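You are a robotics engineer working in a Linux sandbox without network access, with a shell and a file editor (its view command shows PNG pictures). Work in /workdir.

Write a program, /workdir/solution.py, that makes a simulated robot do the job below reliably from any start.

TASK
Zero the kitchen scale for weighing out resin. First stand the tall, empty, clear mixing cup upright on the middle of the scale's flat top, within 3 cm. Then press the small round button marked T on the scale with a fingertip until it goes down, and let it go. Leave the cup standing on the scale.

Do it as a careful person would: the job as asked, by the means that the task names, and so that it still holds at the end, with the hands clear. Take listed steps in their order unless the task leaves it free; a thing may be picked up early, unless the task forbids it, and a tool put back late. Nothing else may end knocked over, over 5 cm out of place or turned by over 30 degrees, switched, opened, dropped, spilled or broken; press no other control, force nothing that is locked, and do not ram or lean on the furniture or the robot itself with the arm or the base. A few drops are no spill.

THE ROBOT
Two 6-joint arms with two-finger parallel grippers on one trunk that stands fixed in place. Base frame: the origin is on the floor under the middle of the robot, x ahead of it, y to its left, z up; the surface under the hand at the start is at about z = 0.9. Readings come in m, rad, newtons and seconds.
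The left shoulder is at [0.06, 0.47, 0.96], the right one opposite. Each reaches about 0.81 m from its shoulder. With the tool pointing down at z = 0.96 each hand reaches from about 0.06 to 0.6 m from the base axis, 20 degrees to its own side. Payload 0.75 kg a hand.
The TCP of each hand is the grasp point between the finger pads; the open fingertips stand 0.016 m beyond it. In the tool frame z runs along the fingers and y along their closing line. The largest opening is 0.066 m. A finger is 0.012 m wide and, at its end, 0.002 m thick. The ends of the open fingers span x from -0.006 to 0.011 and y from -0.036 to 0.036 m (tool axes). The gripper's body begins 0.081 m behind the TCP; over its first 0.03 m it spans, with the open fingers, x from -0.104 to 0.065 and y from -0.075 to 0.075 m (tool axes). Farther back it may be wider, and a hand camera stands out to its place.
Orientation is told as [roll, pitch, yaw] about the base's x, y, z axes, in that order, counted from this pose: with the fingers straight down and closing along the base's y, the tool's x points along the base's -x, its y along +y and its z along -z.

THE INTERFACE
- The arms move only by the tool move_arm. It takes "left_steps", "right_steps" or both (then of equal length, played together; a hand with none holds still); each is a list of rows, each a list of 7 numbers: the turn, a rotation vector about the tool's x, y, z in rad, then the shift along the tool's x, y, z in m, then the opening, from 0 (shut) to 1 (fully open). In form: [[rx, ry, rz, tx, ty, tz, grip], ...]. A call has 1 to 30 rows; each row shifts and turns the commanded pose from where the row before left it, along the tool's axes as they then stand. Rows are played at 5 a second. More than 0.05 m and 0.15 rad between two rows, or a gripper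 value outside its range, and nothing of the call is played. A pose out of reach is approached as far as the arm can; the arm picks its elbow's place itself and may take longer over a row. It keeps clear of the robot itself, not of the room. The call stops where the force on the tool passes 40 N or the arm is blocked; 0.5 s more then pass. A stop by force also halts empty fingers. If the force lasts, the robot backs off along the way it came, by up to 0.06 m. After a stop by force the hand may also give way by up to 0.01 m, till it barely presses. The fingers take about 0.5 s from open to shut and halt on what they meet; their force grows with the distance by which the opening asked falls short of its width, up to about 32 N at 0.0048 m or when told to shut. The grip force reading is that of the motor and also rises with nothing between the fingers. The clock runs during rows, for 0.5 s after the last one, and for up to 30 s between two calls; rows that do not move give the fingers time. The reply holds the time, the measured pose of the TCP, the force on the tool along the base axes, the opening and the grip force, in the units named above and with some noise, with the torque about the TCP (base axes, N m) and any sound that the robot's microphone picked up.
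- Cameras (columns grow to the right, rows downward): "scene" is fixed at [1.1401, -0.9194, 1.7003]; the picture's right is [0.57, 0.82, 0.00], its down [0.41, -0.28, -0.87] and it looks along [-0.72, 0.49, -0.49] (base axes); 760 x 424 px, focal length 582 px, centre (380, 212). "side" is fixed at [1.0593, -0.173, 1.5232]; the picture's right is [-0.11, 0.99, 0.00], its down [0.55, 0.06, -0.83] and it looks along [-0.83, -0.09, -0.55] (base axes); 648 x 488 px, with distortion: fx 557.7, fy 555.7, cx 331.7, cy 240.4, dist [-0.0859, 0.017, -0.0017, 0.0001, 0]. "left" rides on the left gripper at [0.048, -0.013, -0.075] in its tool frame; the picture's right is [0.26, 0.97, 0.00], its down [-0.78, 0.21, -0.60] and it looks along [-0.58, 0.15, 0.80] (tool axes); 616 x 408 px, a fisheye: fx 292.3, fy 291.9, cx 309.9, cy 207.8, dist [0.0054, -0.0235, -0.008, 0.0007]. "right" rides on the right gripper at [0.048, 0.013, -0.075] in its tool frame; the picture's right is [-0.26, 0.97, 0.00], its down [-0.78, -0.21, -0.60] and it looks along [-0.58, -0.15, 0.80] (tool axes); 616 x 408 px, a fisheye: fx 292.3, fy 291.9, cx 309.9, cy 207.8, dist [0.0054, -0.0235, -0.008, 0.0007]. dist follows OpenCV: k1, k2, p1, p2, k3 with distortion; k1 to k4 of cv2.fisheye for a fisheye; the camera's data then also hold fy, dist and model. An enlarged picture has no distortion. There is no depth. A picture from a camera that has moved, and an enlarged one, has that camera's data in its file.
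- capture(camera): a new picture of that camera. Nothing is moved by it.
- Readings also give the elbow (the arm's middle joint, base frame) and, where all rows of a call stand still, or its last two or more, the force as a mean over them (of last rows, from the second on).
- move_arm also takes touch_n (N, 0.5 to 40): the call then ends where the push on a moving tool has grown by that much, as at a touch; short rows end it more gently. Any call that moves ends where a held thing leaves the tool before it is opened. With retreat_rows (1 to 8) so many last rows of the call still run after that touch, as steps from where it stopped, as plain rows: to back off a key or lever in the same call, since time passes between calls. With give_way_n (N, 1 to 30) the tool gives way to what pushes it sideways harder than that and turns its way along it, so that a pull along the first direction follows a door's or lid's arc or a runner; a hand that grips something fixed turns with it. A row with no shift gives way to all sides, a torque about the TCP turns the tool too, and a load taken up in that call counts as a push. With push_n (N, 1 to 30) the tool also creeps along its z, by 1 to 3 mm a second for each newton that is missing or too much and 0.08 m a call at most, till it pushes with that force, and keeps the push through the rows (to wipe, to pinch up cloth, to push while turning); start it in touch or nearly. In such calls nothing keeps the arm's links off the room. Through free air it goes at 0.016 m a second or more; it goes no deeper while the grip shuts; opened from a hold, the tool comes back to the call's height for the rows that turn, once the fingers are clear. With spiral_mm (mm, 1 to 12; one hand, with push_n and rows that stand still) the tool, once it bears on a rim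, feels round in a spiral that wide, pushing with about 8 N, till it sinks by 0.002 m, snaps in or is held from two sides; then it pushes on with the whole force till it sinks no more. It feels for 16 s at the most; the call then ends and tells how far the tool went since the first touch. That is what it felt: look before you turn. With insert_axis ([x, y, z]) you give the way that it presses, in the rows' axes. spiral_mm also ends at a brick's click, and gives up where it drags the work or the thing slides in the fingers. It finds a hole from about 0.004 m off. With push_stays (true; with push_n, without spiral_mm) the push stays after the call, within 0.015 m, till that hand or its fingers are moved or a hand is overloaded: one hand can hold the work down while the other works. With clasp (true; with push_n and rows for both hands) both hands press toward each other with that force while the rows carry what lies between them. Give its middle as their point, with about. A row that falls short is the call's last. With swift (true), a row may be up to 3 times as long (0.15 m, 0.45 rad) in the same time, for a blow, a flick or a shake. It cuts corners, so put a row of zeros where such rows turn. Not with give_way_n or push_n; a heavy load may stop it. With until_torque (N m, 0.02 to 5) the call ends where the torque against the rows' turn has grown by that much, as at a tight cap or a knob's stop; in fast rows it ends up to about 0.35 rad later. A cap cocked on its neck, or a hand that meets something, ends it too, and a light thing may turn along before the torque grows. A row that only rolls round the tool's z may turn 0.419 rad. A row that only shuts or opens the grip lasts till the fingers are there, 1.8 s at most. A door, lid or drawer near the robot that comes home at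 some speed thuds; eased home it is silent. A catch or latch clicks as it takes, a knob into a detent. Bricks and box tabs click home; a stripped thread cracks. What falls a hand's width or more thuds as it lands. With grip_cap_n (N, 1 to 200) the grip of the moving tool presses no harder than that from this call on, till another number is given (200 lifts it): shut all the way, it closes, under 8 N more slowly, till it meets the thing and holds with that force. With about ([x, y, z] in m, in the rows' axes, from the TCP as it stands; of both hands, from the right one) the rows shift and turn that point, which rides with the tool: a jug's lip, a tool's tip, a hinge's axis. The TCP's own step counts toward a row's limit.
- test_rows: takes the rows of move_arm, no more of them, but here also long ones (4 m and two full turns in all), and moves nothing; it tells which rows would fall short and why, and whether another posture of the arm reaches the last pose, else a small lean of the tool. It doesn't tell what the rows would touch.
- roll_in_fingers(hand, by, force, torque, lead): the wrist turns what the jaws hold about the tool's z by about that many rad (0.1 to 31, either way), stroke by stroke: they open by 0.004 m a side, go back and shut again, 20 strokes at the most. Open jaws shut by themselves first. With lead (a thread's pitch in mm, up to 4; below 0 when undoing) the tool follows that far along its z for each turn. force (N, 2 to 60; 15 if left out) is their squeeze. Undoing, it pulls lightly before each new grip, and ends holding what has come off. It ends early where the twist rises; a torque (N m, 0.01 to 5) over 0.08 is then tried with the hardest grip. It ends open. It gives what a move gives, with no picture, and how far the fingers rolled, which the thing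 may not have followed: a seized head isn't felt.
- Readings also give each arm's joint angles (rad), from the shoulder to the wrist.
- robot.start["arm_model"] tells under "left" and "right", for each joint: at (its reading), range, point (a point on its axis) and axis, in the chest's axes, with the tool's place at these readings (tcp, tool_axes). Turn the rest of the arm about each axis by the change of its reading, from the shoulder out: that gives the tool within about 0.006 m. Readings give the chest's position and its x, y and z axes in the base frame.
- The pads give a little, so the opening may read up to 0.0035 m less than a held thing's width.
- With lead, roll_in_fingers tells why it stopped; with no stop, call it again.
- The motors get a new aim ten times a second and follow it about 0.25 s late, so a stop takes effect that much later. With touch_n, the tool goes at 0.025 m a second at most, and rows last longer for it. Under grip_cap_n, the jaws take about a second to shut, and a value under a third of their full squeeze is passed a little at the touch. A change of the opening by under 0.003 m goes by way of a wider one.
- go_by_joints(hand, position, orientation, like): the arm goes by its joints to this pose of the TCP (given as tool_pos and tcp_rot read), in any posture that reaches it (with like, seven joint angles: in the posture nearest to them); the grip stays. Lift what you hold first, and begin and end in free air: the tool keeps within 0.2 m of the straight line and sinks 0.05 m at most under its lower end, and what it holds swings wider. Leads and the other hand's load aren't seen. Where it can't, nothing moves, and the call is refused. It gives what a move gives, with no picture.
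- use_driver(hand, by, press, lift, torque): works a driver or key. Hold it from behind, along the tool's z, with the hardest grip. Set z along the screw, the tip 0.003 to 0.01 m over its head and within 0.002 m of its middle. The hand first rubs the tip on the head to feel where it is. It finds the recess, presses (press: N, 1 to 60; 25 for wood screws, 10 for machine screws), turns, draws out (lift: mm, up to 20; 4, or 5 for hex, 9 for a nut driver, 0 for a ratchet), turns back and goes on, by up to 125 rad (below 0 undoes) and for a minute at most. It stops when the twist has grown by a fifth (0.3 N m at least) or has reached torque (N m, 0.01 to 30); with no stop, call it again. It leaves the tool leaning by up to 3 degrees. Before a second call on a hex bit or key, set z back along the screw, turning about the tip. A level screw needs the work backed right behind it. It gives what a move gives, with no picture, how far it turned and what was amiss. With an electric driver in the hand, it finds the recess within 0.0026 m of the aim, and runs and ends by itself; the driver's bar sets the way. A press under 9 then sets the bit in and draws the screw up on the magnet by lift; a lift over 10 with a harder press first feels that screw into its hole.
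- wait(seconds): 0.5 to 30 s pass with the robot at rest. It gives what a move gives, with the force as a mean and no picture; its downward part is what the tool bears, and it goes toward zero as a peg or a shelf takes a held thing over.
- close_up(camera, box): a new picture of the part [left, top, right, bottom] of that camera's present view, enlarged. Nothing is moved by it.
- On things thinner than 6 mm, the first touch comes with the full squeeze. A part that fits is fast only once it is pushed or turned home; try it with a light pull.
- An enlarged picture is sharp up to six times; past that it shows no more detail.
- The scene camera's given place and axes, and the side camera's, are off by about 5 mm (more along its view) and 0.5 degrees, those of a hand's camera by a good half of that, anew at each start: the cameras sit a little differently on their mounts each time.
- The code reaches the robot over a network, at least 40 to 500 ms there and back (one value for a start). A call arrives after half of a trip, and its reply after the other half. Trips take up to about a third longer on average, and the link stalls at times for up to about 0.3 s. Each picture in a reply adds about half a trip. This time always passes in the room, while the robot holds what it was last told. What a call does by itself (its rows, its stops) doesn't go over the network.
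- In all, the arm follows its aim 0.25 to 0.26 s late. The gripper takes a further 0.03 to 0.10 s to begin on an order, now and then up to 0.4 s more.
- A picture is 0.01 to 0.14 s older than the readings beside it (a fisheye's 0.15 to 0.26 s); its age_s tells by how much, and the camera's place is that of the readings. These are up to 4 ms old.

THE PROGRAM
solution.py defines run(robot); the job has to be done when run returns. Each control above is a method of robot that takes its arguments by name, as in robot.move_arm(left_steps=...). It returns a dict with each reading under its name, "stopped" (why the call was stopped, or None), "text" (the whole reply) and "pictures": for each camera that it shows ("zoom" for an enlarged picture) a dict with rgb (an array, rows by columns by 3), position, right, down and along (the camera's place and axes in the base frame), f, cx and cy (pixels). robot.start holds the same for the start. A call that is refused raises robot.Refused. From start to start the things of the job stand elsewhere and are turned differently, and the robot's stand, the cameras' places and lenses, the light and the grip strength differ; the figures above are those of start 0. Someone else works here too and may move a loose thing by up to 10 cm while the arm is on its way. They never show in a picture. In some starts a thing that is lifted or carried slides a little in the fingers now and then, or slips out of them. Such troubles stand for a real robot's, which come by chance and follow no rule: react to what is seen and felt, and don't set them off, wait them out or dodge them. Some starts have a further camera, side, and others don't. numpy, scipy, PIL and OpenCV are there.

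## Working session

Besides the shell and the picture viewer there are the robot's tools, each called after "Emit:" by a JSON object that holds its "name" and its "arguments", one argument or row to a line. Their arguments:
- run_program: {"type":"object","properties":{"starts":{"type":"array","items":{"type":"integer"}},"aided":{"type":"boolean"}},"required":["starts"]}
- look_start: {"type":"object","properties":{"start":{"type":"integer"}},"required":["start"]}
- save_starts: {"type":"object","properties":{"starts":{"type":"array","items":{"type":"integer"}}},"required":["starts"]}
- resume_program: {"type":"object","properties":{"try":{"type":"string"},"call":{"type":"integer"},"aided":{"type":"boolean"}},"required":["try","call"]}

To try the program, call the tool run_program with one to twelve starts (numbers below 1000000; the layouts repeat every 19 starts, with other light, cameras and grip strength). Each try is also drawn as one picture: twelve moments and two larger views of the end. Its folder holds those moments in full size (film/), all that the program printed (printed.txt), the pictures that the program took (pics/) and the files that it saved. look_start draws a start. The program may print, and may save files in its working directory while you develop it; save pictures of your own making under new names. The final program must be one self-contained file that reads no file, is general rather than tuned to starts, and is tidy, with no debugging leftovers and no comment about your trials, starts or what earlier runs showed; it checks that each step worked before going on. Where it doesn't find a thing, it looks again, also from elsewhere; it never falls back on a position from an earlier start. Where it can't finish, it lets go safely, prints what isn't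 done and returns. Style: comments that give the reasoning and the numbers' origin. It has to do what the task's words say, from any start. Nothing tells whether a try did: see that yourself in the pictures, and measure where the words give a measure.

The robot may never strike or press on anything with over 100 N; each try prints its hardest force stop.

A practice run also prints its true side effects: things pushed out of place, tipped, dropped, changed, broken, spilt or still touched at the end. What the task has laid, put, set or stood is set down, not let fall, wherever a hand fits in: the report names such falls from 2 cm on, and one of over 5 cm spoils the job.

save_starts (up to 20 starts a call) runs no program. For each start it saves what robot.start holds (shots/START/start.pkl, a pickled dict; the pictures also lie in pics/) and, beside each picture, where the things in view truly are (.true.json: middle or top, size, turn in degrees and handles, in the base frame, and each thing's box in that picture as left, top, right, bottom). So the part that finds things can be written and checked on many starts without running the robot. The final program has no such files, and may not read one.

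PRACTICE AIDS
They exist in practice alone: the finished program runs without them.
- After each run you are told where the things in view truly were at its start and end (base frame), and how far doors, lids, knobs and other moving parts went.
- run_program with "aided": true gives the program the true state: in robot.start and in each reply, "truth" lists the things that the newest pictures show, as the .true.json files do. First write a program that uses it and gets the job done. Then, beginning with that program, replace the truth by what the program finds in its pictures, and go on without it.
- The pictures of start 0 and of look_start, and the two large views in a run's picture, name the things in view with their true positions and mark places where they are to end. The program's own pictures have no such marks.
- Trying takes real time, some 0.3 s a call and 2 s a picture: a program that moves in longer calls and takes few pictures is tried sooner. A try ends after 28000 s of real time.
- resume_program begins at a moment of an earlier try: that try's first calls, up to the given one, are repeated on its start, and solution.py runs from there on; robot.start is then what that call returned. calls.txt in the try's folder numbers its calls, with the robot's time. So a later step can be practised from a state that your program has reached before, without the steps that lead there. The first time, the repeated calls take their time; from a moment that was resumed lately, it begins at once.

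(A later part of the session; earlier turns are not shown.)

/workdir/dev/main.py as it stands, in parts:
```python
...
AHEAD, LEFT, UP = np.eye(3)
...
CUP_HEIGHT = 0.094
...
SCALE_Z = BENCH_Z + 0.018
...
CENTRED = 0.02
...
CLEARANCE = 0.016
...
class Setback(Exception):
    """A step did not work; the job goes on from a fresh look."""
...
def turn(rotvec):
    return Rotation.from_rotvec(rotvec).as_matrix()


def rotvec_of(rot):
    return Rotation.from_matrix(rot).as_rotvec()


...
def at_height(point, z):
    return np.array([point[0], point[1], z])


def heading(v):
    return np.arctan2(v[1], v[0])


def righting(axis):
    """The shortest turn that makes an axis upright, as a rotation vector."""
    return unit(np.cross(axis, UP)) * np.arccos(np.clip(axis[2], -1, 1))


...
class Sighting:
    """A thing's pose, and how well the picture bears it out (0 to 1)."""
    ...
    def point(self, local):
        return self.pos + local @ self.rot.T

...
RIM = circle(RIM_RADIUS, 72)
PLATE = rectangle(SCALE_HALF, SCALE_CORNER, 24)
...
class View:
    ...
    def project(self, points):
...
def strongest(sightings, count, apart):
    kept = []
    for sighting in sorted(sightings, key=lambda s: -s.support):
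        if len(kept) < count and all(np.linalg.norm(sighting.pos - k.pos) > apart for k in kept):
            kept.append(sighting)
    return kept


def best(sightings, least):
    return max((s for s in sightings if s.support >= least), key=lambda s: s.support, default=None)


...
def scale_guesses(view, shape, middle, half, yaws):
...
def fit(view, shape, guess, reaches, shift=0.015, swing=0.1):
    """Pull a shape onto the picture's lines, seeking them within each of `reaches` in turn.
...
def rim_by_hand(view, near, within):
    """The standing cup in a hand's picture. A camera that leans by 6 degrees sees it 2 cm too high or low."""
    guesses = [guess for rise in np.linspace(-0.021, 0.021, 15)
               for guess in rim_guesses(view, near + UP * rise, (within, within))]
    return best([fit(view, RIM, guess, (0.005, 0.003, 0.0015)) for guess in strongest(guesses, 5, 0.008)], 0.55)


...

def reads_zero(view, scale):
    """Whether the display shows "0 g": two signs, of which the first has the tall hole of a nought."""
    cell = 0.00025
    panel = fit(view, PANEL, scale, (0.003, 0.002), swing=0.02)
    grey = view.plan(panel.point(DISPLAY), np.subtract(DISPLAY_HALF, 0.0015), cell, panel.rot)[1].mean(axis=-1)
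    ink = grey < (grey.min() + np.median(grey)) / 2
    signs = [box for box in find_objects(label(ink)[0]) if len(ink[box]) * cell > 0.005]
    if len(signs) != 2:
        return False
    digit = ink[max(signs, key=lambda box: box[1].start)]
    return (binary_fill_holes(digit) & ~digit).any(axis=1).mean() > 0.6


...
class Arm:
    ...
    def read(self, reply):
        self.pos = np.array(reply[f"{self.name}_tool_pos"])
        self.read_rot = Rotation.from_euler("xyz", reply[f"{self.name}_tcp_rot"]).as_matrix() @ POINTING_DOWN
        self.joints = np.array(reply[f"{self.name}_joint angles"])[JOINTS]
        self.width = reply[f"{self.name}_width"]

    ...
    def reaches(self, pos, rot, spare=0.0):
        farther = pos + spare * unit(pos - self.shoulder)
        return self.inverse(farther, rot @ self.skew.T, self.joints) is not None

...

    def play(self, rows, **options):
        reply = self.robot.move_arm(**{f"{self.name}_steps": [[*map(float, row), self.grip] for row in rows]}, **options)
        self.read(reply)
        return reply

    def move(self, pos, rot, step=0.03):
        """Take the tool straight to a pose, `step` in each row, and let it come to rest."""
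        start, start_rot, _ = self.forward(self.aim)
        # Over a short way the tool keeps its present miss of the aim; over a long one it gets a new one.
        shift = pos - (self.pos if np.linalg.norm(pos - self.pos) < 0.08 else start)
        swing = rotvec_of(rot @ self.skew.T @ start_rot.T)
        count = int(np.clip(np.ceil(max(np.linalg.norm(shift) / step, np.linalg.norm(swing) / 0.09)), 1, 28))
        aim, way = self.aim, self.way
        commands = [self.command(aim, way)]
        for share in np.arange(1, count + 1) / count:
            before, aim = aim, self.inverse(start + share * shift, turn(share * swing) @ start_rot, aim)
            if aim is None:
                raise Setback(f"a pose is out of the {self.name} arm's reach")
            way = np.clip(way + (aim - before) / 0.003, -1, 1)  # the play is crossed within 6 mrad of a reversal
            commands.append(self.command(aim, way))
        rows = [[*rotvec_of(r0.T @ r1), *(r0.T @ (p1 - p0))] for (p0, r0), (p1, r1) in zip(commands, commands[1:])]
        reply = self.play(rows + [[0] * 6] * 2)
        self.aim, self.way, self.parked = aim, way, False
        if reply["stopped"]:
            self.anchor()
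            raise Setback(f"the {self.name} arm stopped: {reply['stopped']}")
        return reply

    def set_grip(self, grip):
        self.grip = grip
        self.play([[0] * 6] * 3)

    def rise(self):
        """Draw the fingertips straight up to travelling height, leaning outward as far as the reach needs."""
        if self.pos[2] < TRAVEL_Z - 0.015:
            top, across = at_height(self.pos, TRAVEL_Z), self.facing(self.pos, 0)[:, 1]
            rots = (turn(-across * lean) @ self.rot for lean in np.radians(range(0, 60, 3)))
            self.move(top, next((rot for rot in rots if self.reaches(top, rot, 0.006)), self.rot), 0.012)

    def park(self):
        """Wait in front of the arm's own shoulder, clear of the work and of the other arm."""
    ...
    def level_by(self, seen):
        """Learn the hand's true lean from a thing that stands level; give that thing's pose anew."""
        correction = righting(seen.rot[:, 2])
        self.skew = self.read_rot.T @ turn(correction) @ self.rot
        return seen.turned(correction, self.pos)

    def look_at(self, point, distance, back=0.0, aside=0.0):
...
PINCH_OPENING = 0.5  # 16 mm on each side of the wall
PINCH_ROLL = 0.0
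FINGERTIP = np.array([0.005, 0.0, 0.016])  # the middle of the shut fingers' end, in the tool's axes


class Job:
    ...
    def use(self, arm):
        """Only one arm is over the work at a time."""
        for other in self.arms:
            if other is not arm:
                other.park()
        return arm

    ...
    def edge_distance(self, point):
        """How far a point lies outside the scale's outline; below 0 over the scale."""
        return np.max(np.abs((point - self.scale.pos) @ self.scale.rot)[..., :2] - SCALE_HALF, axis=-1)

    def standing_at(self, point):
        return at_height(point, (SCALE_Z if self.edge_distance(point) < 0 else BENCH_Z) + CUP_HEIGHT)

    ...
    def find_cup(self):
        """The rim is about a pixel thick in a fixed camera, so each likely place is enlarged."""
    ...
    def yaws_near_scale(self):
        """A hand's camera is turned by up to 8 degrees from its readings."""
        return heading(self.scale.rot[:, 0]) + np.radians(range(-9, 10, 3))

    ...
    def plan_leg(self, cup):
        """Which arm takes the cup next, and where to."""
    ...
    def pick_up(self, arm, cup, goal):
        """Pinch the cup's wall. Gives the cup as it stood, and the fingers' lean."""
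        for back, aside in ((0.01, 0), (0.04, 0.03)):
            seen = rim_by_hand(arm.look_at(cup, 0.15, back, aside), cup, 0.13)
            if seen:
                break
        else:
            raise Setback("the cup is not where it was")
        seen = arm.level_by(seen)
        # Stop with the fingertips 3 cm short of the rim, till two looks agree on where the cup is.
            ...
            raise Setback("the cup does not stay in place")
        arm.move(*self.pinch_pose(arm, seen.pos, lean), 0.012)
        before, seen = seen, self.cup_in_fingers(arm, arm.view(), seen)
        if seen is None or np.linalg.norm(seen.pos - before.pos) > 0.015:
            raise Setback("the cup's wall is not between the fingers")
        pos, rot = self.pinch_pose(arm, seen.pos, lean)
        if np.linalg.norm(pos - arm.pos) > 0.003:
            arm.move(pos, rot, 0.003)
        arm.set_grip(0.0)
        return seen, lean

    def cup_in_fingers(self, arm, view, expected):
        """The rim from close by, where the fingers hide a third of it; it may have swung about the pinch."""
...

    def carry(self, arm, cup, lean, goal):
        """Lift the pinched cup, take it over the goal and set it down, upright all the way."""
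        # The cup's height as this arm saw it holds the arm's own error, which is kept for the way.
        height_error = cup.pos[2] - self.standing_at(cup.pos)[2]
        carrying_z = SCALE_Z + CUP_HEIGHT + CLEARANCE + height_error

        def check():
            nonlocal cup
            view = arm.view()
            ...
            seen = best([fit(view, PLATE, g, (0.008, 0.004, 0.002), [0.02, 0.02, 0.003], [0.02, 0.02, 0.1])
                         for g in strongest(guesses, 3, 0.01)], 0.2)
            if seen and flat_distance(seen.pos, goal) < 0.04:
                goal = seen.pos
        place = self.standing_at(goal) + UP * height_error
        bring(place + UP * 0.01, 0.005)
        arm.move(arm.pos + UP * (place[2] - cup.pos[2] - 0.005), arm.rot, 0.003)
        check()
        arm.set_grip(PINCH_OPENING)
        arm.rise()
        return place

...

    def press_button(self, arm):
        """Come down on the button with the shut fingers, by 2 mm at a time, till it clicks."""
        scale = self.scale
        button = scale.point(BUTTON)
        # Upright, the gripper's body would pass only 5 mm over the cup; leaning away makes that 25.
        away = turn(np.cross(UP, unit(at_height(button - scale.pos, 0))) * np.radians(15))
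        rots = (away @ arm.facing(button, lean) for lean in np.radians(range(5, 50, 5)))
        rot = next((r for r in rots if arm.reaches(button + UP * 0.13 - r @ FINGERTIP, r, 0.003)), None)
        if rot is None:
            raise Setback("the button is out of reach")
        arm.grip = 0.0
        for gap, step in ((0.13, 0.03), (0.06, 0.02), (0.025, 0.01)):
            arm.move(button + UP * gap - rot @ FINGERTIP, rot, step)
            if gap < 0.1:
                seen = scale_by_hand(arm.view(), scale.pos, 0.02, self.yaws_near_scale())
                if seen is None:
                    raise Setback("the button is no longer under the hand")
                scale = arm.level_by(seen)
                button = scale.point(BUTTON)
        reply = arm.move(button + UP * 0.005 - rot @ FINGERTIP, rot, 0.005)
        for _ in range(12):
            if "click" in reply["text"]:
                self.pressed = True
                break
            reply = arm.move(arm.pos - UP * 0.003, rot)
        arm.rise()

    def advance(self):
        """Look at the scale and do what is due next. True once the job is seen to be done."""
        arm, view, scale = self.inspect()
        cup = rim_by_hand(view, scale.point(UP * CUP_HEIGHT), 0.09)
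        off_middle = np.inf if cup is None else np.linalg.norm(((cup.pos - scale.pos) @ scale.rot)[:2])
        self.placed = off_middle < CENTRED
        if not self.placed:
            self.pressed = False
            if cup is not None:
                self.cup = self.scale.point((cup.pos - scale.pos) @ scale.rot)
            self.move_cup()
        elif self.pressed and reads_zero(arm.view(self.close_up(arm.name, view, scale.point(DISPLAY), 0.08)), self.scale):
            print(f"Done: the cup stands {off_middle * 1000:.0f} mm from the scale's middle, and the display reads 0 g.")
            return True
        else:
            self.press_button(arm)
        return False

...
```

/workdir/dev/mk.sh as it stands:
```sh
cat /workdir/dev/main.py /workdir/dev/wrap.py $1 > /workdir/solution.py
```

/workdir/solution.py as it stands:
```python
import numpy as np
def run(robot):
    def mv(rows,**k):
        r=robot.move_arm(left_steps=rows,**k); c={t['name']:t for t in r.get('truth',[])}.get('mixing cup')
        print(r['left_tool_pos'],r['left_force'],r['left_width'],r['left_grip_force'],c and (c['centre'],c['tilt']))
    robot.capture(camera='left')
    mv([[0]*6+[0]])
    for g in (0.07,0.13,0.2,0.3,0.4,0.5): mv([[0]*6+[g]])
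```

```bash
cd /workdir/dev && cat > ed.py <<'E'
s=open('/workdir/dev/main.py').read()
def rep(a,b):
    global s
    assert s.count(a)==1,(s.count(a),a)
    s=s.replace(a,b)
def between(a,b,new):
    global s
    i=s.index(a); j=s.index(b,i) if b else len(s); s=s[:i]+new+s[j:]
def save(): open('/workdir/dev/main.py','w').write(s)
E
cat > ed2.py <<'E'
from ed import *
between("    def play(self","    def move(",'''    def play(self, rows):
        reply = self.robot.move_arm(**{f"{self.name}_steps": np.array(rows, float).tolist()})
        self.read(reply)
        return reply

''')
rep("""        rows = [[*rotvec_of(r0.T @ r1), *(r0.T @ (p1 - p0))] for (p0, r0), (p1, r1) in zip(commands, commands[1:])]
        reply = self.play(rows + [[0] * 6] * 2)
""","""        commands += commands[-1:] * 2
        reply = self.play([[*rotvec_of(r0.T @ r1), *(r0.T @ (p1 - p0)), self.grip]
                           for (p0, r0), (p1, r1) in zip(commands, commands[1:])])
""")
between("    def set_grip","    def rise(",'''    def set_grip(self, stages):
        self.grip = stages[-1]
        self.play([[0] * 6 + [grip] for grip in (*stages, self.grip, self.grip)])

''')
rep("arm.set_grip(0.0)","arm.set_grip(GRIP_STAGES[::-1])")
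rep("PINCH_ROLL = 0.0\n","""PINCH_ROLL = 0.0
# Fingers that shut or open in one stroke flick a cup of 9 g aside, so they go by stages.
GRIP_STAGES = (0.0, 0.08, 0.14, 0.2, 0.3, PINCH_OPENING)
""")
rep('"""Pinch the cup\'s wall. Gives the cup as it stood, and the fingers\' lean."""','"""Pinch the cup\'s wall. Gives the cup as it stood."""')
rep("        return seen, lean\n","        return seen\n")
between("    def carry(","    def press_button",'''    def check_hold(self, arm, cup):
        """Where the held cup is now, for it may have slid in the fingers; and the picture of it."""
        view = arm.view()
        if arm.width < 0.0008:  # the wall keeps the pads 2 mm apart or more
            raise Setback("the cup is not in the fingers")
        return self.cup_in_fingers(arm, view, cup) or cup, view

    def bring(self, arm, cup, place, step):
        """Take the held cup to a place, setting it as upright as the arm's reach allows."""
        held = Sighting(arm.rot.T @ (cup.pos - arm.pos), arm.rot.T @ cup.rot)
        swivel = turn(UP * (heading(place - arm.shoulder) - heading(cup.pos - arm.shoulder)))
        rots = [swivel @ turn(share * righting(cup.rot[:, 2])) @ arm.rot for share in (1, 0.5, 0)]
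        rot = next((r for r in rots if arm.reaches(place - r @ held.pos, r, 0.003)), rots[-1])
        arm.move(place - rot @ held.pos, rot, step)
        return self.check_hold(arm, Sighting(arm.pos + arm.rot @ held.pos, arm.rot @ held.rot))

    def scale_below(self, view, cup, near):
        """The scale from over its middle, where three of its edges show round and through the held cup."""
        cv2.polylines(view.clear, [view.project(cup.point(RIM[:, :3])).astype(np.int32)], True, 0, 17)
        guesses = scale_guesses(view, PLATE, near, (0.04, 0.04), self.yaws_near_scale())
        return best([fit(view, PLATE, guess, (0.008, 0.004, 0.002), [0.02, 0.02, 0.002], [0.01, 0.01, 0.1])
                     for guess in strongest(guesses, 3, 0.01)], 0.65)

    def set_down(self, arm, cup, place):
        """Lower the cup by 2 mm at a time till the hand stops following, and let go."""
        cup, _ = self.bring(arm, cup, place + UP * 0.01, 0.005)
        arm.move(arm.pos + UP * (place[2] + 0.004 - cup.pos[2]), arm.rot, 0.003)
        top = arm.pos[2]
        for count in range(1, 9):
            arm.move(arm.pos - UP * 0.002, arm.rot)
            if arm.pos[2] > top - 0.002 * count + 0.002:
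                break
        arm.set_grip(GRIP_STAGES)
        arm.rise()

    def carry(self, arm, cup, goal):
        """Lift the pinched cup, take it over the goal and set it down. Gives where it stands."""
        # The cup's height as this arm saw it holds the arm's own error, which is kept for the way.
        error = cup.pos - self.standing_at(cup.pos)
        carrying_z = SCALE_Z + CUP_HEIGHT + CLEARANCE + error[2]
        cup, _ = self.check_hold(arm, cup)
        cup, _ = self.bring(arm, cup, at_height(cup.pos, carrying_z), 0.01)
        cup, view = self.bring(arm, cup, at_height(goal, carrying_z), 0.02)
        if self.edge_distance(goal) < 0:
            seen = self.scale_below(view, cup, goal + error)
            if seen:
                goal = seen.pos
        self.set_down(arm, cup, self.standing_at(goal) + error)
        return goal

    def move_cup(self):
        cup = self.standing_at(self.find_cup() if self.cup is None else self.cup)
        self.cup = None
        arm, goal = self.plan_leg(cup)
        self.cup = self.carry(arm, self.pick_up(self.use(arm), cup, goal), goal)

''')
between("        reply = arm.move(button + UP * 0.005","    def advance",'''        reply = arm.move(button + UP * 0.005 - rot @ FINGERTIP, rot, 0.005)
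        for _ in range(10):
            self.pressed = "click" in reply["text"]
            # The click comes halfway down the button's 2 mm, so one more step follows it.
            reply = arm.move(arm.pos - UP * 0.002, rot)
            if self.pressed:
                break
        arm.rise()

''')
between("        cup = rim_by_hand(view, scale.point","        elif self.pressed",'''        cup = cup_on_scale(view, scale)
        off_middle = np.inf if cup is None else np.linalg.norm(cup[:2])
        self.placed = off_middle < CENTRED
        if not self.placed:
            self.pressed = False
            if cup is not None:
                self.cup = self.scale.point(cup)
            self.move_cup()
''')
rep("def reads_zero(",'''def cup_on_scale(view, scale):
    """The standing cup in the scale's axes, where the line of sight to its rim meets the rim's height."""
    rim = rim_by_hand(view, scale.point(UP * CUP_HEIGHT), 0.09)
    if rim is None:
        return None
    eye, sight = (view.pos - scale.pos) @ scale.rot, (rim.pos - view.pos) @ scale.rot
    return eye + sight * (CUP_HEIGHT - eye[2]) / sight[2]


def reads_zero(''')
rep("arm.set_grip(PINCH_OPENING)\n                    arm.park()","arm.set_grip(GRIP_STAGES if arm.grip == 0 else [arm.grip])\n                    arm.park()")
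save()
E
python3 ed2.py && sh mk.sh && python3 -c "import main"
```

```text
(no output)
```

Emit:
{"name": "run_program", "arguments": {
  "starts": [2,4,5,6,7,9,10,11,12,13,14,15],
  "aided": true
}}

```text
start 2: the program ran to its end; ended at 117 s after 76 calls; force stops 0; side effects: none; picture: runs/012_start2/film.png
truly, at the start (base frame, m): mixing cup middle [0.52, -0.104, 0.947], turned -149.0 degrees; kitchen scale pan top [0.511, 0.111, 0.918], turned -86.0 degrees; kitchen scale tare button middle [0.411, 0.049, 0.919], slid to -0.0 (shut 0.0, open 0.002); kitchen scale middle [0.493, 0.11, 0.909], turned -86.0 degrees; tools drawer middle [0.463, -0.806, 0.746], slid to 0.0 (shut 0.0, open 0.33); dial middle [0.673, 0.24, 0.948], turned to 0.0 degrees (shut 0.0, open 355.0); kitchen timer middle [0.673, 0.24, 0.917], turned -75.0 degrees; cups drawer middle [0.464, -0.016, 0.746], slid to 0.0 (shut 0.0, open 0.33); putty plug middle [0.729, -0.845, 1.007], turned -90.0 degrees; vase middle [0.729, -0.845, 0.96], turned -90.0 degrees
truly, at the end (base frame, m): mixing cup middle [0.489, 0.109, 0.965], turned -131.0 degrees; kitchen scale pan top [0.511, 0.111, 0.918], turned -86.0 degrees; kitchen scale tare button middle [0.411, 0.049, 0.919], slid to -0.0 (shut 0.0, open 0.002); tape drawer middle [0.463, -0.411, 0.746], slid to 0.0 (shut 0.0, open 0.33)
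truly, parts that move: kitchen scale tare button slides from 0 (shut) to 2 (open) mm: -0 at the start, -0 to 2 on the way, -0 at the end; tools drawer slides from 0 (shut) to 330 (open) mm: 0 at the start, 0 to 0 on the way, 0 at the end; dial turns from 0 (shut) to 355 (open) degrees: 0 at the start, 0 to 0 on the way, 0 at the end; cups drawer slides from 0 (shut) to 330 (open) mm: 0 at the start, 0 to 0 on the way, 0 at the end; tape drawer slides from 0 (shut) to 330 (open) mm: 0 at the start, 0 to 0 on the way, 0 at the end
Done: the cup stands 6 mm from the scale's middle, and the display reads 0 g.

start 4: the program ran to its end; ended at 129 s after 84 calls; force stops 0; side effects: none; picture: runs/012_start4/film.png
truly, at the start (base frame, m): mixing cup middle [0.426, -0.14, 0.947], turned -90.0 degrees; kitchen scale pan top [0.364, 0.061, 0.918], turned -86.0 degrees; kitchen scale tare button middle [0.264, -0.001, 0.919], slid to -0.0 (shut 0.0, open 0.002); kitchen scale middle [0.346, 0.06, 0.909], turned -86.0 degrees; dial middle [0.526, 0.19, 0.948], turned to 0.0 degrees (shut 0.0, open 355.0); kitchen timer middle [0.526, 0.19, 0.917], turned -75.0 degrees; cups drawer middle [0.464, -0.066, 0.746], slid to 0.0 (shut 0.0, open 0.33)
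truly, at the end (base frame, m): mixing cup middle [0.346, 0.059, 0.965], turned -84.0 degrees; kitchen scale pan top [0.364, 0.061, 0.918], turned -86.0 degrees; kitchen scale tare button middle [0.264, -0.001, 0.919], slid to -0.0 (shut 0.0, open 0.002); dial middle [0.526, 0.19, 0.948], turned to 0.0 degrees (shut 0.0, open 355.0); kitchen timer middle [0.526, 0.19, 0.917], turned -75.0 degrees; tape drawer middle [0.463, -0.461, 0.746], slid to 0.0 (shut 0.0, open 0.33)
truly, parts that move: kitchen scale tare button slides from 0 (shut) to 2 (open) mm: -0 at the start, -0 to 2 on the way, -0 at the end; dial turns from 0 (shut) to 355 (open) degrees: 0 at the start, 0 to 0 on the way, 0 at the end; cups drawer slides from 0 (shut) to 330 (open) mm: 0 at the start, 0 to 0 on the way, 0 at the end; tape drawer slides from 0 (shut) to 330 (open) mm: 0 at the start, 0 to 0 on the way, 0 at the end
Done: the cup stands 1 mm from the scale's middle, and the display reads 0 g.

start 5: the program ran to its end; ended at 114 s after 74 calls; force stops 0; side effects: none; picture: runs/012_start5/film.png
truly, at the start (base frame, m): mixing cup middle [0.501, -0.04, 0.947], turned -90.0 degrees; kitchen scale pan top [0.439, 0.161, 0.918], turned -86.0 degrees; kitchen scale tare button middle [0.339, 0.099, 0.919], slid to -0.0 (shut 0.0, open 0.002); kitchen scale middle [0.421, 0.16, 0.909], turned -86.0 degrees; dial middle [0.601, 0.29, 0.948], turned to 0.0 degrees (shut 0.0, open 355.0); kitchen timer middle [0.601, 0.29, 0.917], turned -75.0 degrees; tools drawer middle [0.513, -0.756, 0.746], slid to 0.0 (shut 0.0, open 0.33); putty plug middle [0.779, -0.795, 1.007], turned -90.0 degrees; cups drawer middle [0.514, 0.034, 0.746], slid to 0.0 (shut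 0.0, open 0.33); vase middle [0.779, -0.795, 0.96], turned -90.0 degrees
truly, at the end (base frame, m): mixing cup middle [0.424, 0.158, 0.965], turned -64.0 degrees; kitchen scale pan top [0.439, 0.161, 0.918], turned -86.0 degrees; kitchen scale tare button middle [0.339, 0.099, 0.919], slid to -0.0 (shut 0.0, open 0.002); kitchen scale middle [0.421, 0.16, 0.909], turned -86.0 degrees; dial middle [0.601, 0.29, 0.948], turned to 0.0 degrees (shut 0.0, open 355.0); kitchen timer middle [0.601, 0.29, 0.917], turned -75.0 degrees
truly, parts that move: kitchen scale tare button slides from 0 (shut) to 2 (open) mm: -0 at the start, -0 to 2 on the way, -0 at the end; dial turns from 0 (shut) to 355 (open) degrees: 0 at the start, 0 to 0 on the way, 0 at the end; tools drawer slides from 0 (shut) to 330 (open) mm: 0 at the start, 0 to 0 on the way, 0 at the end; cups drawer slides from 0 (shut) to 330 (open) mm: 0 at the start, 0 to 0 on the way, 0 at the end; tape drawer slides from 0 (shut) to 330 (open) mm: 0 at the start, 0 to 0 on the way, 0 at the end
Done: the cup stands 2 mm from the scale's middle, and the display reads 0 g.

start 6: the program ran to its end; ended at 48 s after 32 calls; force stops 2, the hardest at 40 N; side effects: none; picture: runs/012_start6/film.png
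truly, at the start (base frame, m): mixing cup middle [0.536, -0.151, 0.947], turned -85.0 degrees; kitchen scale pan top [0.404, 0.061, 0.918], turned -86.0 degrees; kitchen scale tare button middle [0.304, -0.001, 0.919], slid to -0.0 (shut 0.0, open 0.002); kitchen scale middle [0.386, 0.06, 0.909], turned -86.0 degrees; dial middle [0.566, 0.19, 0.948], turned to 0.0 degrees (shut 0.0, open 355.0); kitchen timer middle [0.566, 0.19, 0.917], turned -75.0 degrees; cups drawer middle [0.464, -0.066, 0.746], slid to 0.0 (shut 0.0, open 0.33)
truly, at the end (base frame, m): mixing cup middle [0.385, 0.063, 0.965], turned -61.0 degrees; kitchen scale pan top [0.404, 0.061, 0.918], turned -86.0 degrees; kitchen scale tare button middle [0.304, -0.001, 0.919], slid to -0.0 (shut 0.0, open 0.002); kitchen scale middle [0.386, 0.06, 0.909], turned -86.0 degrees; dial middle [0.566, 0.19, 0.948], turned to 0.0 degrees (shut 0.0, open 355.0); kitchen timer middle [0.566, 0.19, 0.917], turned -75.0 degrees; cups drawer middle [0.464, -0.066, 0.746], slid to 0.0 (shut 0.0, open 0.33); stirring stick middle [0.768, 0.089, 0.955], turned -95.0 degrees; stirring stick middle [0.778, 0.09, 0.951], turned -95.0 degrees; stick tin middle [0.78, 0.1, 0.934], turned -90.0 degrees; stirring stick middle [0.788, 0.088, 0.954], turned -94.0 degrees
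truly, parts that move: kitchen scale tare button slides from 0 (shut) to 2 (open) mm: -0 at the start, -0 to -0 on the way, -0 at the end; dial turns from 0 (shut) to 355 (open) degrees: 0 at the start, 0 to 0 on the way, 0 at the end; cups drawer slides from 0 (shut) to 330 (open) mm: 0 at the start, 0 to 0 on the way, 0 at the end; tape drawer slides from 0 (shut) to 330 (open) mm: 0 at the start, 0 to 0 on the way, 0 at the end
Looking again: the right arm stopped: stopped in row 3 (right hand): the force on the tool passed its limit at 40 N (the readings are from after the stop); the commanded pose is now the measured one.
Traceback (most recent call last):
  File "solution.py", line 821, in run
    if self.advance():
       ~~~~~~~~~~~~^^
  File "solution.py", line 808, in advance
    self.move_cup()
    ~~~~~~~~~~~~~^^
  File "solution.py", line 768, in move_cup
    self.cup = self.carry(arm, self.pick_up(self.use(arm), cup, goal), goal)
               ~~~~~~~~~~^^^^^^^^^^^^^^^^^^^^^^^^^^^^^^^^^^^^^^^^^^^^^^^^^^^
  File "solution.py", line 761, in carry
    self.set_down(arm, cup, self.standing_at(goal) + error)
    ~~~~~~~~~~~~~^^^^^^^^^^^^^^^^^^^^^^^^^^^^^^^^^^^^^^^^^^
  File "solution.py", line 743, in set_down
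    arm.move(arm.pos - UP * 0.002, arm.rot)
    ~~~~~~~~^^^^^^^^^^^^^^^^^^^^^^^^^^^^^^^
  File "solution.py", line 848, in _mv
    try: return _move(self,pos,rot,*a,**k)
                ~~~~~^^^^^^^^^^^^^^^^^^^^^
  File "solution.py", line 448, in move
    raise Setback(f"the {self.name} arm stopped: {reply['stopped']}")
<run_path>.Setback: the right arm stopped: stopped in row 3 (right hand): the force on the tool passed its limit at 40 N (the readings are from after the stop); the commanded pose is now the measured one

During handling of the above exception, another exception occurred:

Traceback (most recent call last):
  File "solution.py", line 862, in run
    try: _run(_Proxy(robot))
         ~~~~^^^^^^^^^^^^^^^
  File "solution.py", line 833, in run
    Job(robot).run()
    ~~~~~~~~~~~~~~^^
  File "solution.py", line 827, in run
    arm.park()
    ~~~~~~~~^^
  File "solution.py", line 465, in park
    self.rise()
    ~~~~~~~~~^^
  File "solution.py", line 460, in rise
    self.move(top, next((rot for rot in rots if self.reaches(top, rot, 0.006)), self.rot), 0.012)
    ~~~~~~~~~^^^^^^^^^^^^^^^^^^^^^^^^^^^^^^^^^^^^^^^^^^^^^^^^^^^^^^^^^^^^^^^^^^^^^^^^^^^^^^^^^^^^
  File "solution.py", line 848, in _mv
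    try: return _move(self,pos,rot,*a,**k)
                ~~~~~^^^^^^^^^^^^^^^^^^^^^
  File "solution.py", line 448, in move
    raise Setback(f"the {self.name} arm stopped: {reply['stopped']}")
<run_path>.Setback: the right arm stopped: stopped in row 3 (right hand): the force on the tool passed its limit at 40 N (the readings are from after the stop); the commanded pose is now the measured one

start 7: the program ran to its end; ended at 42 s after 27 calls; force stops 1, the hardest at 40 N; side effects: none; picture: runs/012_start7/film.png
truly, at the start (base frame, m): mixing cup middle [0.422, -0.09, 0.947], turned -90.0 degrees; kitchen scale pan top [0.36, 0.111, 0.918], turned -86.0 degrees; kitchen scale tare button middle [0.26, 0.049, 0.919], slid to -0.0 (shut 0.0, open 0.002); kitchen scale middle [0.342, 0.11, 0.909], turned -86.0 degrees; dial middle [0.522, 0.24, 0.948], turned to 0.0 degrees (shut 0.0, open 355.0); kitchen timer middle [0.522, 0.24, 0.917], turned -75.0 degrees; cups drawer middle [0.464, -0.016, 0.746], slid to 0.0 (shut 0.0, open 0.33)
truly, at the end (base frame, m): mixing cup middle [0.344, 0.109, 0.965], turned -63.0 degrees; kitchen scale pan top [0.36, 0.111, 0.918], turned -86.0 degrees; kitchen scale tare button middle [0.26, 0.049, 0.919], slid to -0.0 (shut 0.0, open 0.002); kitchen scale middle [0.342, 0.11, 0.909], turned -86.0 degrees; dial middle [0.522, 0.24, 0.948], turned to 0.0 degrees (shut 0.0, open 355.0); kitchen timer middle [0.522, 0.24, 0.917], turned -75.0 degrees; cups drawer middle [0.464, -0.016, 0.746], slid to 0.0 (shut 0.0, open 0.33); stirring stick middle [0.768, 0.139, 0.955], turned -95.0 degrees; stirring stick middle [0.778, 0.14, 0.951], turned -95.0 degrees; stirring stick middle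 [0.788, 0.138, 0.954], turned -94.0 degrees; stick tin middle [0.78, 0.15, 0.934], turned -90.0 degrees
truly, parts that move: kitchen scale tare button slides from 0 (shut) to 2 (open) mm: -0 at the start, -0 to -0 on the way, -0 at the end; dial turns from 0 (shut) to 355 (open) degrees: 0 at the start, 0 to 0 on the way, 0 at the end; cups drawer slides from 0 (shut) to 330 (open) mm: 0 at the start, 0 to 0 on the way, 0 at the end; tape drawer slides from 0 (shut) to 330 (open) mm: 0 at the start, 0 to 0 on the way, 0 at the end
Looking again: a pose is out of the right arm's reach.
Traceback (most recent call last):
  File "solution.py", line 821, in run
    if self.advance():
       ~~~~~~~~~~~~^^
  File "solution.py", line 808, in advance
    self.move_cup()
    ~~~~~~~~~~~~~^^
  File "solution.py", line 768, in move_cup
    self.cup = self.carry(arm, self.pick_up(self.use(arm), cup, goal), goal)
               ~~~~~~~~~~^^^^^^^^^^^^^^^^^^^^^^^^^^^^^^^^^^^^^^^^^^^^^^^^^^^
  File "solution.py", line 761, in carry
    self.set_down(arm, cup, self.standing_at(goal) + error)
    ~~~~~~~~~~~~~^^^^^^^^^^^^^^^^^^^^^^^^^^^^^^^^^^^^^^^^^^
  File "solution.py", line 739, in set_down
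    cup, _ = self.bring(arm, cup, place + UP * 0.01, 0.005)
             ~~~~~~~~~~^^^^^^^^^^^^^^^^^^^^^^^^^^^^^^^^^^^^
  File "solution.py", line 727, in bring
    arm.move(place - rot @ held.pos, rot, step)
    ~~~~~~~~^^^^^^^^^^^^^^^^^^^^^^^^^^^^^^^^^^^
  File "solution.py", line 848, in _mv
    try: return _move(self,pos,rot,*a,**k)
                ~~~~~^^^^^^^^^^^^^^^^^^^^^
  File "solution.py", line 439, in move
    raise Setback(f"a pose is out of the {self.name} arm's reach")
<run_path>.Setback: a pose is out of the right arm's reach

During handling of the above exception, another exception occurred:

Traceback (most recent call last):
  File "solution.py", line 862, in run
    try: _run(_Proxy(robot))
         ~~~~^^^^^^^^^^^^^^^
  File "solution.py", line 833, in run
    Job(robot).run()
    ~~~~~~~~~~~~~~^^
  File "solution.py", line 827, in run
    arm.park()
    ~~~~~~~~^^
  File "solution.py", line 465, in park
    self.rise()
    ~~~~~~~~~^^
  File "solution.py", line 460, in rise
    self.move(top, next((rot for rot in rots if self.reaches(top, rot, 0.006)), self.rot), 0.012)
    ~~~~~~~~~^^^^^^^^^^^^^^^^^^^^^^^^^^^^^^^^^^^^^^^^^^^^^^^^^^^^^^^^^^^^^^^^^^^^^^^^^^^^^^^^^^^^
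  File "solution.py", line 848, in _mv
    try: return _move(self,pos,rot,*a,**k)
                ~~~~~^^^^^^^^^^^^^^^^^^^^^
  File "solution.py", line 448, in move
    raise Setback(f"the {self.name} arm stopped: {reply['stopped']}")
<run_path>.Setback: the right arm stopped: stopped in row 3 (right hand): the force on the tool passed its limit at 40 N (the readings are from after the stop); the commanded pose is now the measured one

start 9: the program ran to its end; ended at 109 s after 72 calls; force stops 0; side effects: none; picture: runs/012_start9/film.png
truly, at the start (base frame, m): mixing cup middle [0.501, -0.09, 0.947], turned -90.0 degrees; kitchen scale pan top [0.439, 0.111, 0.918], turned -86.0 degrees; kitchen scale tare button middle [0.339, 0.049, 0.919], slid to -0.0 (shut 0.0, open 0.002); kitchen scale middle [0.421, 0.11, 0.909], turned -86.0 degrees; dial middle [0.601, 0.24, 0.948], turned to 0.0 degrees (shut 0.0, open 355.0); kitchen timer middle [0.601, 0.24, 0.917], turned -75.0 degrees; cups drawer middle [0.514, -0.016, 0.746], slid to 0.0 (shut 0.0, open 0.33)
truly, at the end (base frame, m): mixing cup middle [0.423, 0.108, 0.965], turned -72.0 degrees; kitchen scale pan top [0.439, 0.111, 0.918], turned -86.0 degrees; kitchen scale tare button middle [0.339, 0.049, 0.919], slid to -0.0 (shut 0.0, open 0.002); dial middle [0.601, 0.24, 0.948], turned to 0.0 degrees (shut 0.0, open 355.0); kitchen scale middle [0.421, 0.11, 0.909], turned -86.0 degrees
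truly, parts that move: kitchen scale tare button slides from 0 (shut) to 2 (open) mm: -0 at the start, -0 to 2 on the way, -0 at the end; dial turns from 0 (shut) to 355 (open) degrees: 0 at the start, 0 to 0 on the way, 0 at the end; cups drawer slides from 0 (shut) to 330 (open) mm: 0 at the start, 0 to 0 on the way, 0 at the end; tape drawer slides from 0 (shut) to 330 (open) mm: 0 at the start, 0 to 0 on the way, 0 at the end
Done: the cup stands 1 mm from the scale's middle, and the display reads 0 g.

start 10: the program ran to its end; ended at 125 s after 75 calls; force stops 0; side effects: none; picture: runs/012_start10/film.png
truly, at the start (base frame, m): mixing cup middle [0.499, -0.09, 0.947], turned -90.0 degrees; kitchen scale pan top [0.437, 0.111, 0.918], turned -86.0 degrees; kitchen scale tare button middle [0.337, 0.049, 0.919], slid to -0.0 (shut 0.0, open 0.002); kitchen scale middle [0.419, 0.11, 0.909], turned -86.0 degrees; dial middle [0.599, 0.24, 0.948], turned to 0.0 degrees (shut 0.0, open 355.0); tools drawer middle [0.513, -0.806, 0.746], slid to 0.0 (shut 0.0, open 0.33); kitchen timer middle [0.599, 0.24, 0.917], turned -75.0 degrees
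truly, at the end (base frame, m): mixing cup middle [0.422, 0.106, 0.965], turned -62.0 degrees; kitchen scale pan top [0.437, 0.111, 0.918], turned -86.0 degrees; kitchen scale tare button middle [0.337, 0.049, 0.919], slid to -0.0 (shut 0.0, open 0.002); dial middle [0.599, 0.24, 0.948], turned to 0.0 degrees (shut 0.0, open 355.0); kitchen scale middle [0.419, 0.11, 0.909], turned -86.0 degrees; kitchen timer middle [0.599, 0.24, 0.917], turned -75.0 degrees
truly, parts that move: kitchen scale tare button slides from 0 (shut) to 2 (open) mm: -0 at the start, -0 to 1.9 on the way, -0 at the end; dial turns from 0 (shut) to 355 (open) degrees: 0 at the start, 0 to 0 on the way, 0 at the end; tools drawer slides from 0 (shut) to 330 (open) mm: 0 at the start, 0 to 0 on the way, 0 at the end; cups drawer slides from 0 (shut) to 330 (open) mm: 0 at the start, 0 to 0 on the way, 0 at the end; tape drawer slides from 0 (shut) to 330 (open) mm: 0 at the start, 0 to 0 on the way, 0 at the end
Done: the cup stands 4 mm from the scale's middle, and the display reads 0 g.

start 11: the program ran to its end; ended at 122 s after 77 calls; force stops 0; side effects: none; picture: runs/012_start11/film.png
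truly, at the start (base frame, m): mixing cup middle [0.542, -0.052, 0.947], turned 160.0 degrees; kitchen scale pan top [0.527, 0.161, 0.918], turned -86.0 degrees; kitchen scale tare button middle [0.427, 0.099, 0.919], slid to -0.0 (shut 0.0, open 0.002); kitchen scale middle [0.509, 0.16, 0.909], turned -86.0 degrees; putty plug middle [0.73, -0.794, 1.007], turned -90.0 degrees; vase middle [0.73, -0.794, 0.96], turned -90.0 degrees; cups drawer middle [0.464, 0.034, 0.746], slid to 0.0 (shut 0.0, open 0.33); dial middle [0.689, 0.29, 0.948], turned to 0.0 degrees (shut 0.0, open 355.0); kitchen timer middle [0.689, 0.29, 0.917], turned -75.0 degrees; carpenter pencil middle [0.599, -1.008, 0.904], turned -122.0 degrees
truly, at the end (base frame, m): mixing cup middle [0.51, 0.158, 0.965], turned -175.0 degrees; kitchen scale pan top [0.527, 0.161, 0.918], turned -86.0 degrees; kitchen scale tare button middle [0.427, 0.099, 0.919], slid to -0.0 (shut 0.0, open 0.002); kitchen scale middle [0.509, 0.16, 0.909], turned -86.0 degrees; tape drawer middle [0.464, -0.361, 0.746], slid to 0.0 (shut 0.0, open 0.33)
truly, parts that move: kitchen scale tare button slides from 0 (shut) to 2 (open) mm: -0 at the start, -0 to 2 on the way, -0 at the end; cups drawer slides from 0 (shut) to 330 (open) mm: 0 at the start, 0 to 0 on the way, 0 at the end; dial turns from 0 (shut) to 355 (open) degrees: 0 at the start, 0 to 0 on the way, 0 at the end; tape drawer slides from 0 (shut) to 330 (open) mm: 0 at the start, 0 to 0 on the way, 0 at the end
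Done: the cup stands 3 mm from the scale's middle, and the display reads 0 g.

start 12: the program ran to its end; ended at 110 s after 77 calls; force stops 0; side effects: none; picture: runs/012_start12/film.png
truly, at the start (base frame, m): mixing cup middle [0.55, -0.092, 0.947], turned 112.0 degrees; kitchen scale pan top [0.521, 0.111, 0.918], turned -86.0 degrees; kitchen scale tare button middle [0.421, 0.049, 0.919], slid to -0.0 (shut 0.0, open 0.002); kitchen scale middle [0.503, 0.11, 0.909], turned -86.0 degrees; tools drawer middle [0.463, -0.806, 0.746], slid to 0.0 (shut 0.0, open 0.33); dial middle [0.683, 0.24, 0.948], turned to 0.0 degrees (shut 0.0, open 355.0); putty plug middle [0.729, -0.845, 1.007], turned -90.0 degrees; kitchen timer middle [0.683, 0.24, 0.917], turned -75.0 degrees; vase middle [0.729, -0.845, 0.96], turned -90.0 degrees; cups drawer middle [0.464, -0.016, 0.746], slid to 0.0 (shut 0.0, open 0.33)
truly, at the end (base frame, m): mixing cup middle [0.511, 0.109, 0.965], turned 145.0 degrees; kitchen scale pan top [0.521, 0.111, 0.918], turned -86.0 degrees; kitchen scale tare button middle [0.421, 0.049, 0.919], slid to -0.0 (shut 0.0, open 0.002); tape drawer middle [0.463, -0.411, 0.746], slid to 0.0 (shut 0.0, open 0.33)
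truly, parts that move: kitchen scale tare button slides from 0 (shut) to 2 (open) mm: -0 at the start, -0 to 2 on the way, -0 at the end; tools drawer slides from 0 (shut) to 330 (open) mm: 0 at the start, 0 to 0 on the way, 0 at the end; dial turns from 0 (shut) to 355 (open) degrees: 0 at the start, 0 to 0 on the way, 0 at the end; cups drawer slides from 0 (shut) to 330 (open) mm: 0 at the start, 0 to 0 on the way, 0 at the end; tape drawer slides from 0 (shut) to 330 (open) mm: 0 at the start, 0 to 0 on the way, 0 at the end
Done: the cup stands 6 mm from the scale's middle, and the display reads 0 g.

start 13: the program ran to its end; ended at 76 s after 48 calls; force stops 0; side effects: none; picture: runs/012_start13/film.png
truly, at the start (base frame, m): mixing cup middle [0.429, -0.04, 0.947], turned -90.0 degrees; kitchen scale pan top [0.367, 0.161, 0.918], turned -86.0 degrees; kitchen scale tare button middle [0.267, 0.099, 0.919], slid to -0.0 (shut 0.0, open 0.002); dial middle [0.529, 0.29, 0.948], turned to 0.0 degrees (shut 0.0, open 355.0); kitchen scale middle [0.349, 0.16, 0.909], turned -86.0 degrees; kitchen timer middle [0.529, 0.29, 0.917], turned -75.0 degrees; cups drawer middle [0.464, 0.034, 0.746], slid to 0.0 (shut 0.0, open 0.33); stirring stick middle [0.768, 0.189, 0.955], turned -95.0 degrees
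truly, at the end (base frame, m): mixing cup middle [0.351, 0.157, 0.965], turned -80.0 degrees; kitchen scale pan top [0.367, 0.161, 0.918], turned -86.0 degrees; kitchen scale tare button middle [0.267, 0.099, 0.919], slid to -0.0 (shut 0.0, open 0.002); dial middle [0.529, 0.29, 0.948], turned to 0.0 degrees (shut 0.0, open 355.0); kitchen timer middle [0.529, 0.29, 0.917], turned -75.0 degrees; kitchen scale middle [0.349, 0.16, 0.909], turned -86.0 degrees; tape drawer middle [0.464, -0.361, 0.746], slid to 0.0 (shut 0.0, open 0.33)
truly, parts that move: kitchen scale tare button slides from 0 (shut) to 2 (open) mm: -0 at the start, -0 to 2 on the way, -0 at the end; dial turns from 0 (shut) to 355 (open) degrees: 0 at the start, 0 to 0 on the way, 0 at the end; cups drawer slides from 0 (shut) to 330 (open) mm: 0 at the start, 0 to 0 on the way, 0 at the end; tape drawer slides from 0 (shut) to 330 (open) mm: 0 at the start, 0 to 0 on the way, 0 at the end
Done: the cup stands 3 mm from the scale's middle, and the display reads 0 g.

start 14: the program ran to its end; ended at 81 s after 51 calls; force stops 0; side effects: none; picture: runs/012_start14/film.png
truly, at the start (base frame, m): mixing cup middle [0.433, -0.09, 0.947], turned -90.0 degrees; kitchen scale pan top [0.371, 0.111, 0.918], turned -86.0 degrees; kitchen scale tare button middle [0.271, 0.049, 0.919], slid to -0.0 (shut 0.0, open 0.002); kitchen scale middle [0.353, 0.11, 0.909], turned -86.0 degrees; dial middle [0.533, 0.24, 0.948], turned to 0.0 degrees (shut 0.0, open 355.0); kitchen timer middle [0.533, 0.24, 0.917], turned -75.0 degrees; tools drawer middle [0.463, -0.806, 0.746], slid to 0.0 (shut 0.0, open 0.33); putty plug middle [0.729, -0.845, 1.007], turned -90.0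 degrees; vase middle [0.729, -0.845, 0.96], turned -90.0 degrees; cups drawer middle [0.464, -0.016, 0.746], slid to 0.0 (shut 0.0, open 0.33)
truly, at the end (base frame, m): mixing cup middle [0.353, 0.113, 0.965], turned -72.0 degrees; kitchen scale pan top [0.371, 0.111, 0.918], turned -86.0 degrees; kitchen scale tare button middle [0.271, 0.049, 0.919], slid to -0.0 (shut 0.0, open 0.002); dial middle [0.533, 0.24, 0.948], turned to 0.0 degrees (shut 0.0, open 355.0); kitchen timer middle [0.533, 0.24, 0.917], turned -75.0 degrees; kitchen scale middle [0.353, 0.11, 0.909], turned -86.0 degrees; tape drawer middle [0.463, -0.411, 0.746], slid to 0.0 (shut 0.0, open 0.33)
truly, parts that move: kitchen scale tare button slides from 0 (shut) to 2 (open) mm: -0 at the start, -0 to 2 on the way, -0 at the end; dial turns from 0 (shut) to 355 (open) degrees: 0 at the start, 0 to 0 on the way, 0 at the end; tools drawer slides from 0 (shut) to 330 (open) mm: 0 at the start, 0 to 0 on the way, 0 at the end; cups drawer slides from 0 (shut) to 330 (open) mm: 0 at the start, 0 to 0 on the way, 0 at the end; tape drawer slides from 0 (shut) to 330 (open) mm: 0 at the start, 0 to 0 on the way, 0 at the end
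Done: the cup stands 4 mm from the scale's middle, and the display reads 0 g.

start 15: the program ran to its end; ended at 113 s after 73 calls; force stops 0; side effects: none; picture: runs/012_start15/film.png
truly, at the start (base frame, m): mixing cup middle [0.585, -0.097, 0.947], turned -54.0 degrees; kitchen scale pan top [0.479, 0.111, 0.918], turned -86.0 degrees; kitchen scale tare button middle [0.379, 0.049, 0.919], slid to -0.0 (shut 0.0, open 0.002); kitchen scale middle [0.461, 0.11, 0.909], turned -86.0 degrees; dial middle [0.641, 0.24, 0.948], turned to 0.0 degrees (shut 0.0, open 355.0); kitchen timer middle [0.641, 0.24, 0.917], turned -75.0 degrees; cups drawer middle [0.514, -0.016, 0.746], slid to 0.0 (shut 0.0, open 0.33)
truly, at the end (base frame, m): mixing cup middle [0.46, 0.107, 0.965], turned -33.0 degrees; kitchen scale pan top [0.479, 0.111, 0.918], turned -86.0 degrees; kitchen scale tare button middle [0.379, 0.049, 0.919], slid to -0.0 (shut 0.0, open 0.002)
truly, parts that move: kitchen scale tare button slides from 0 (shut) to 2 (open) mm: -0 at the start, -0 to 1.2 on the way, -0 at the end; dial turns from 0 (shut) to 355 (open) degrees: 0 at the start, 0 to 0 on the way, 0 at the end; cups drawer slides from 0 (shut) to 330 (open) mm: 0 at the start, 0 to 0 on the way, 0 at the end; tape drawer slides from 0 (shut) to 330 (open) mm: 0 at the start, 0 to 0 on the way, 0 at the end
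Done: the cup stands 2 mm from the scale's middle, and the display reads 0 g.
```

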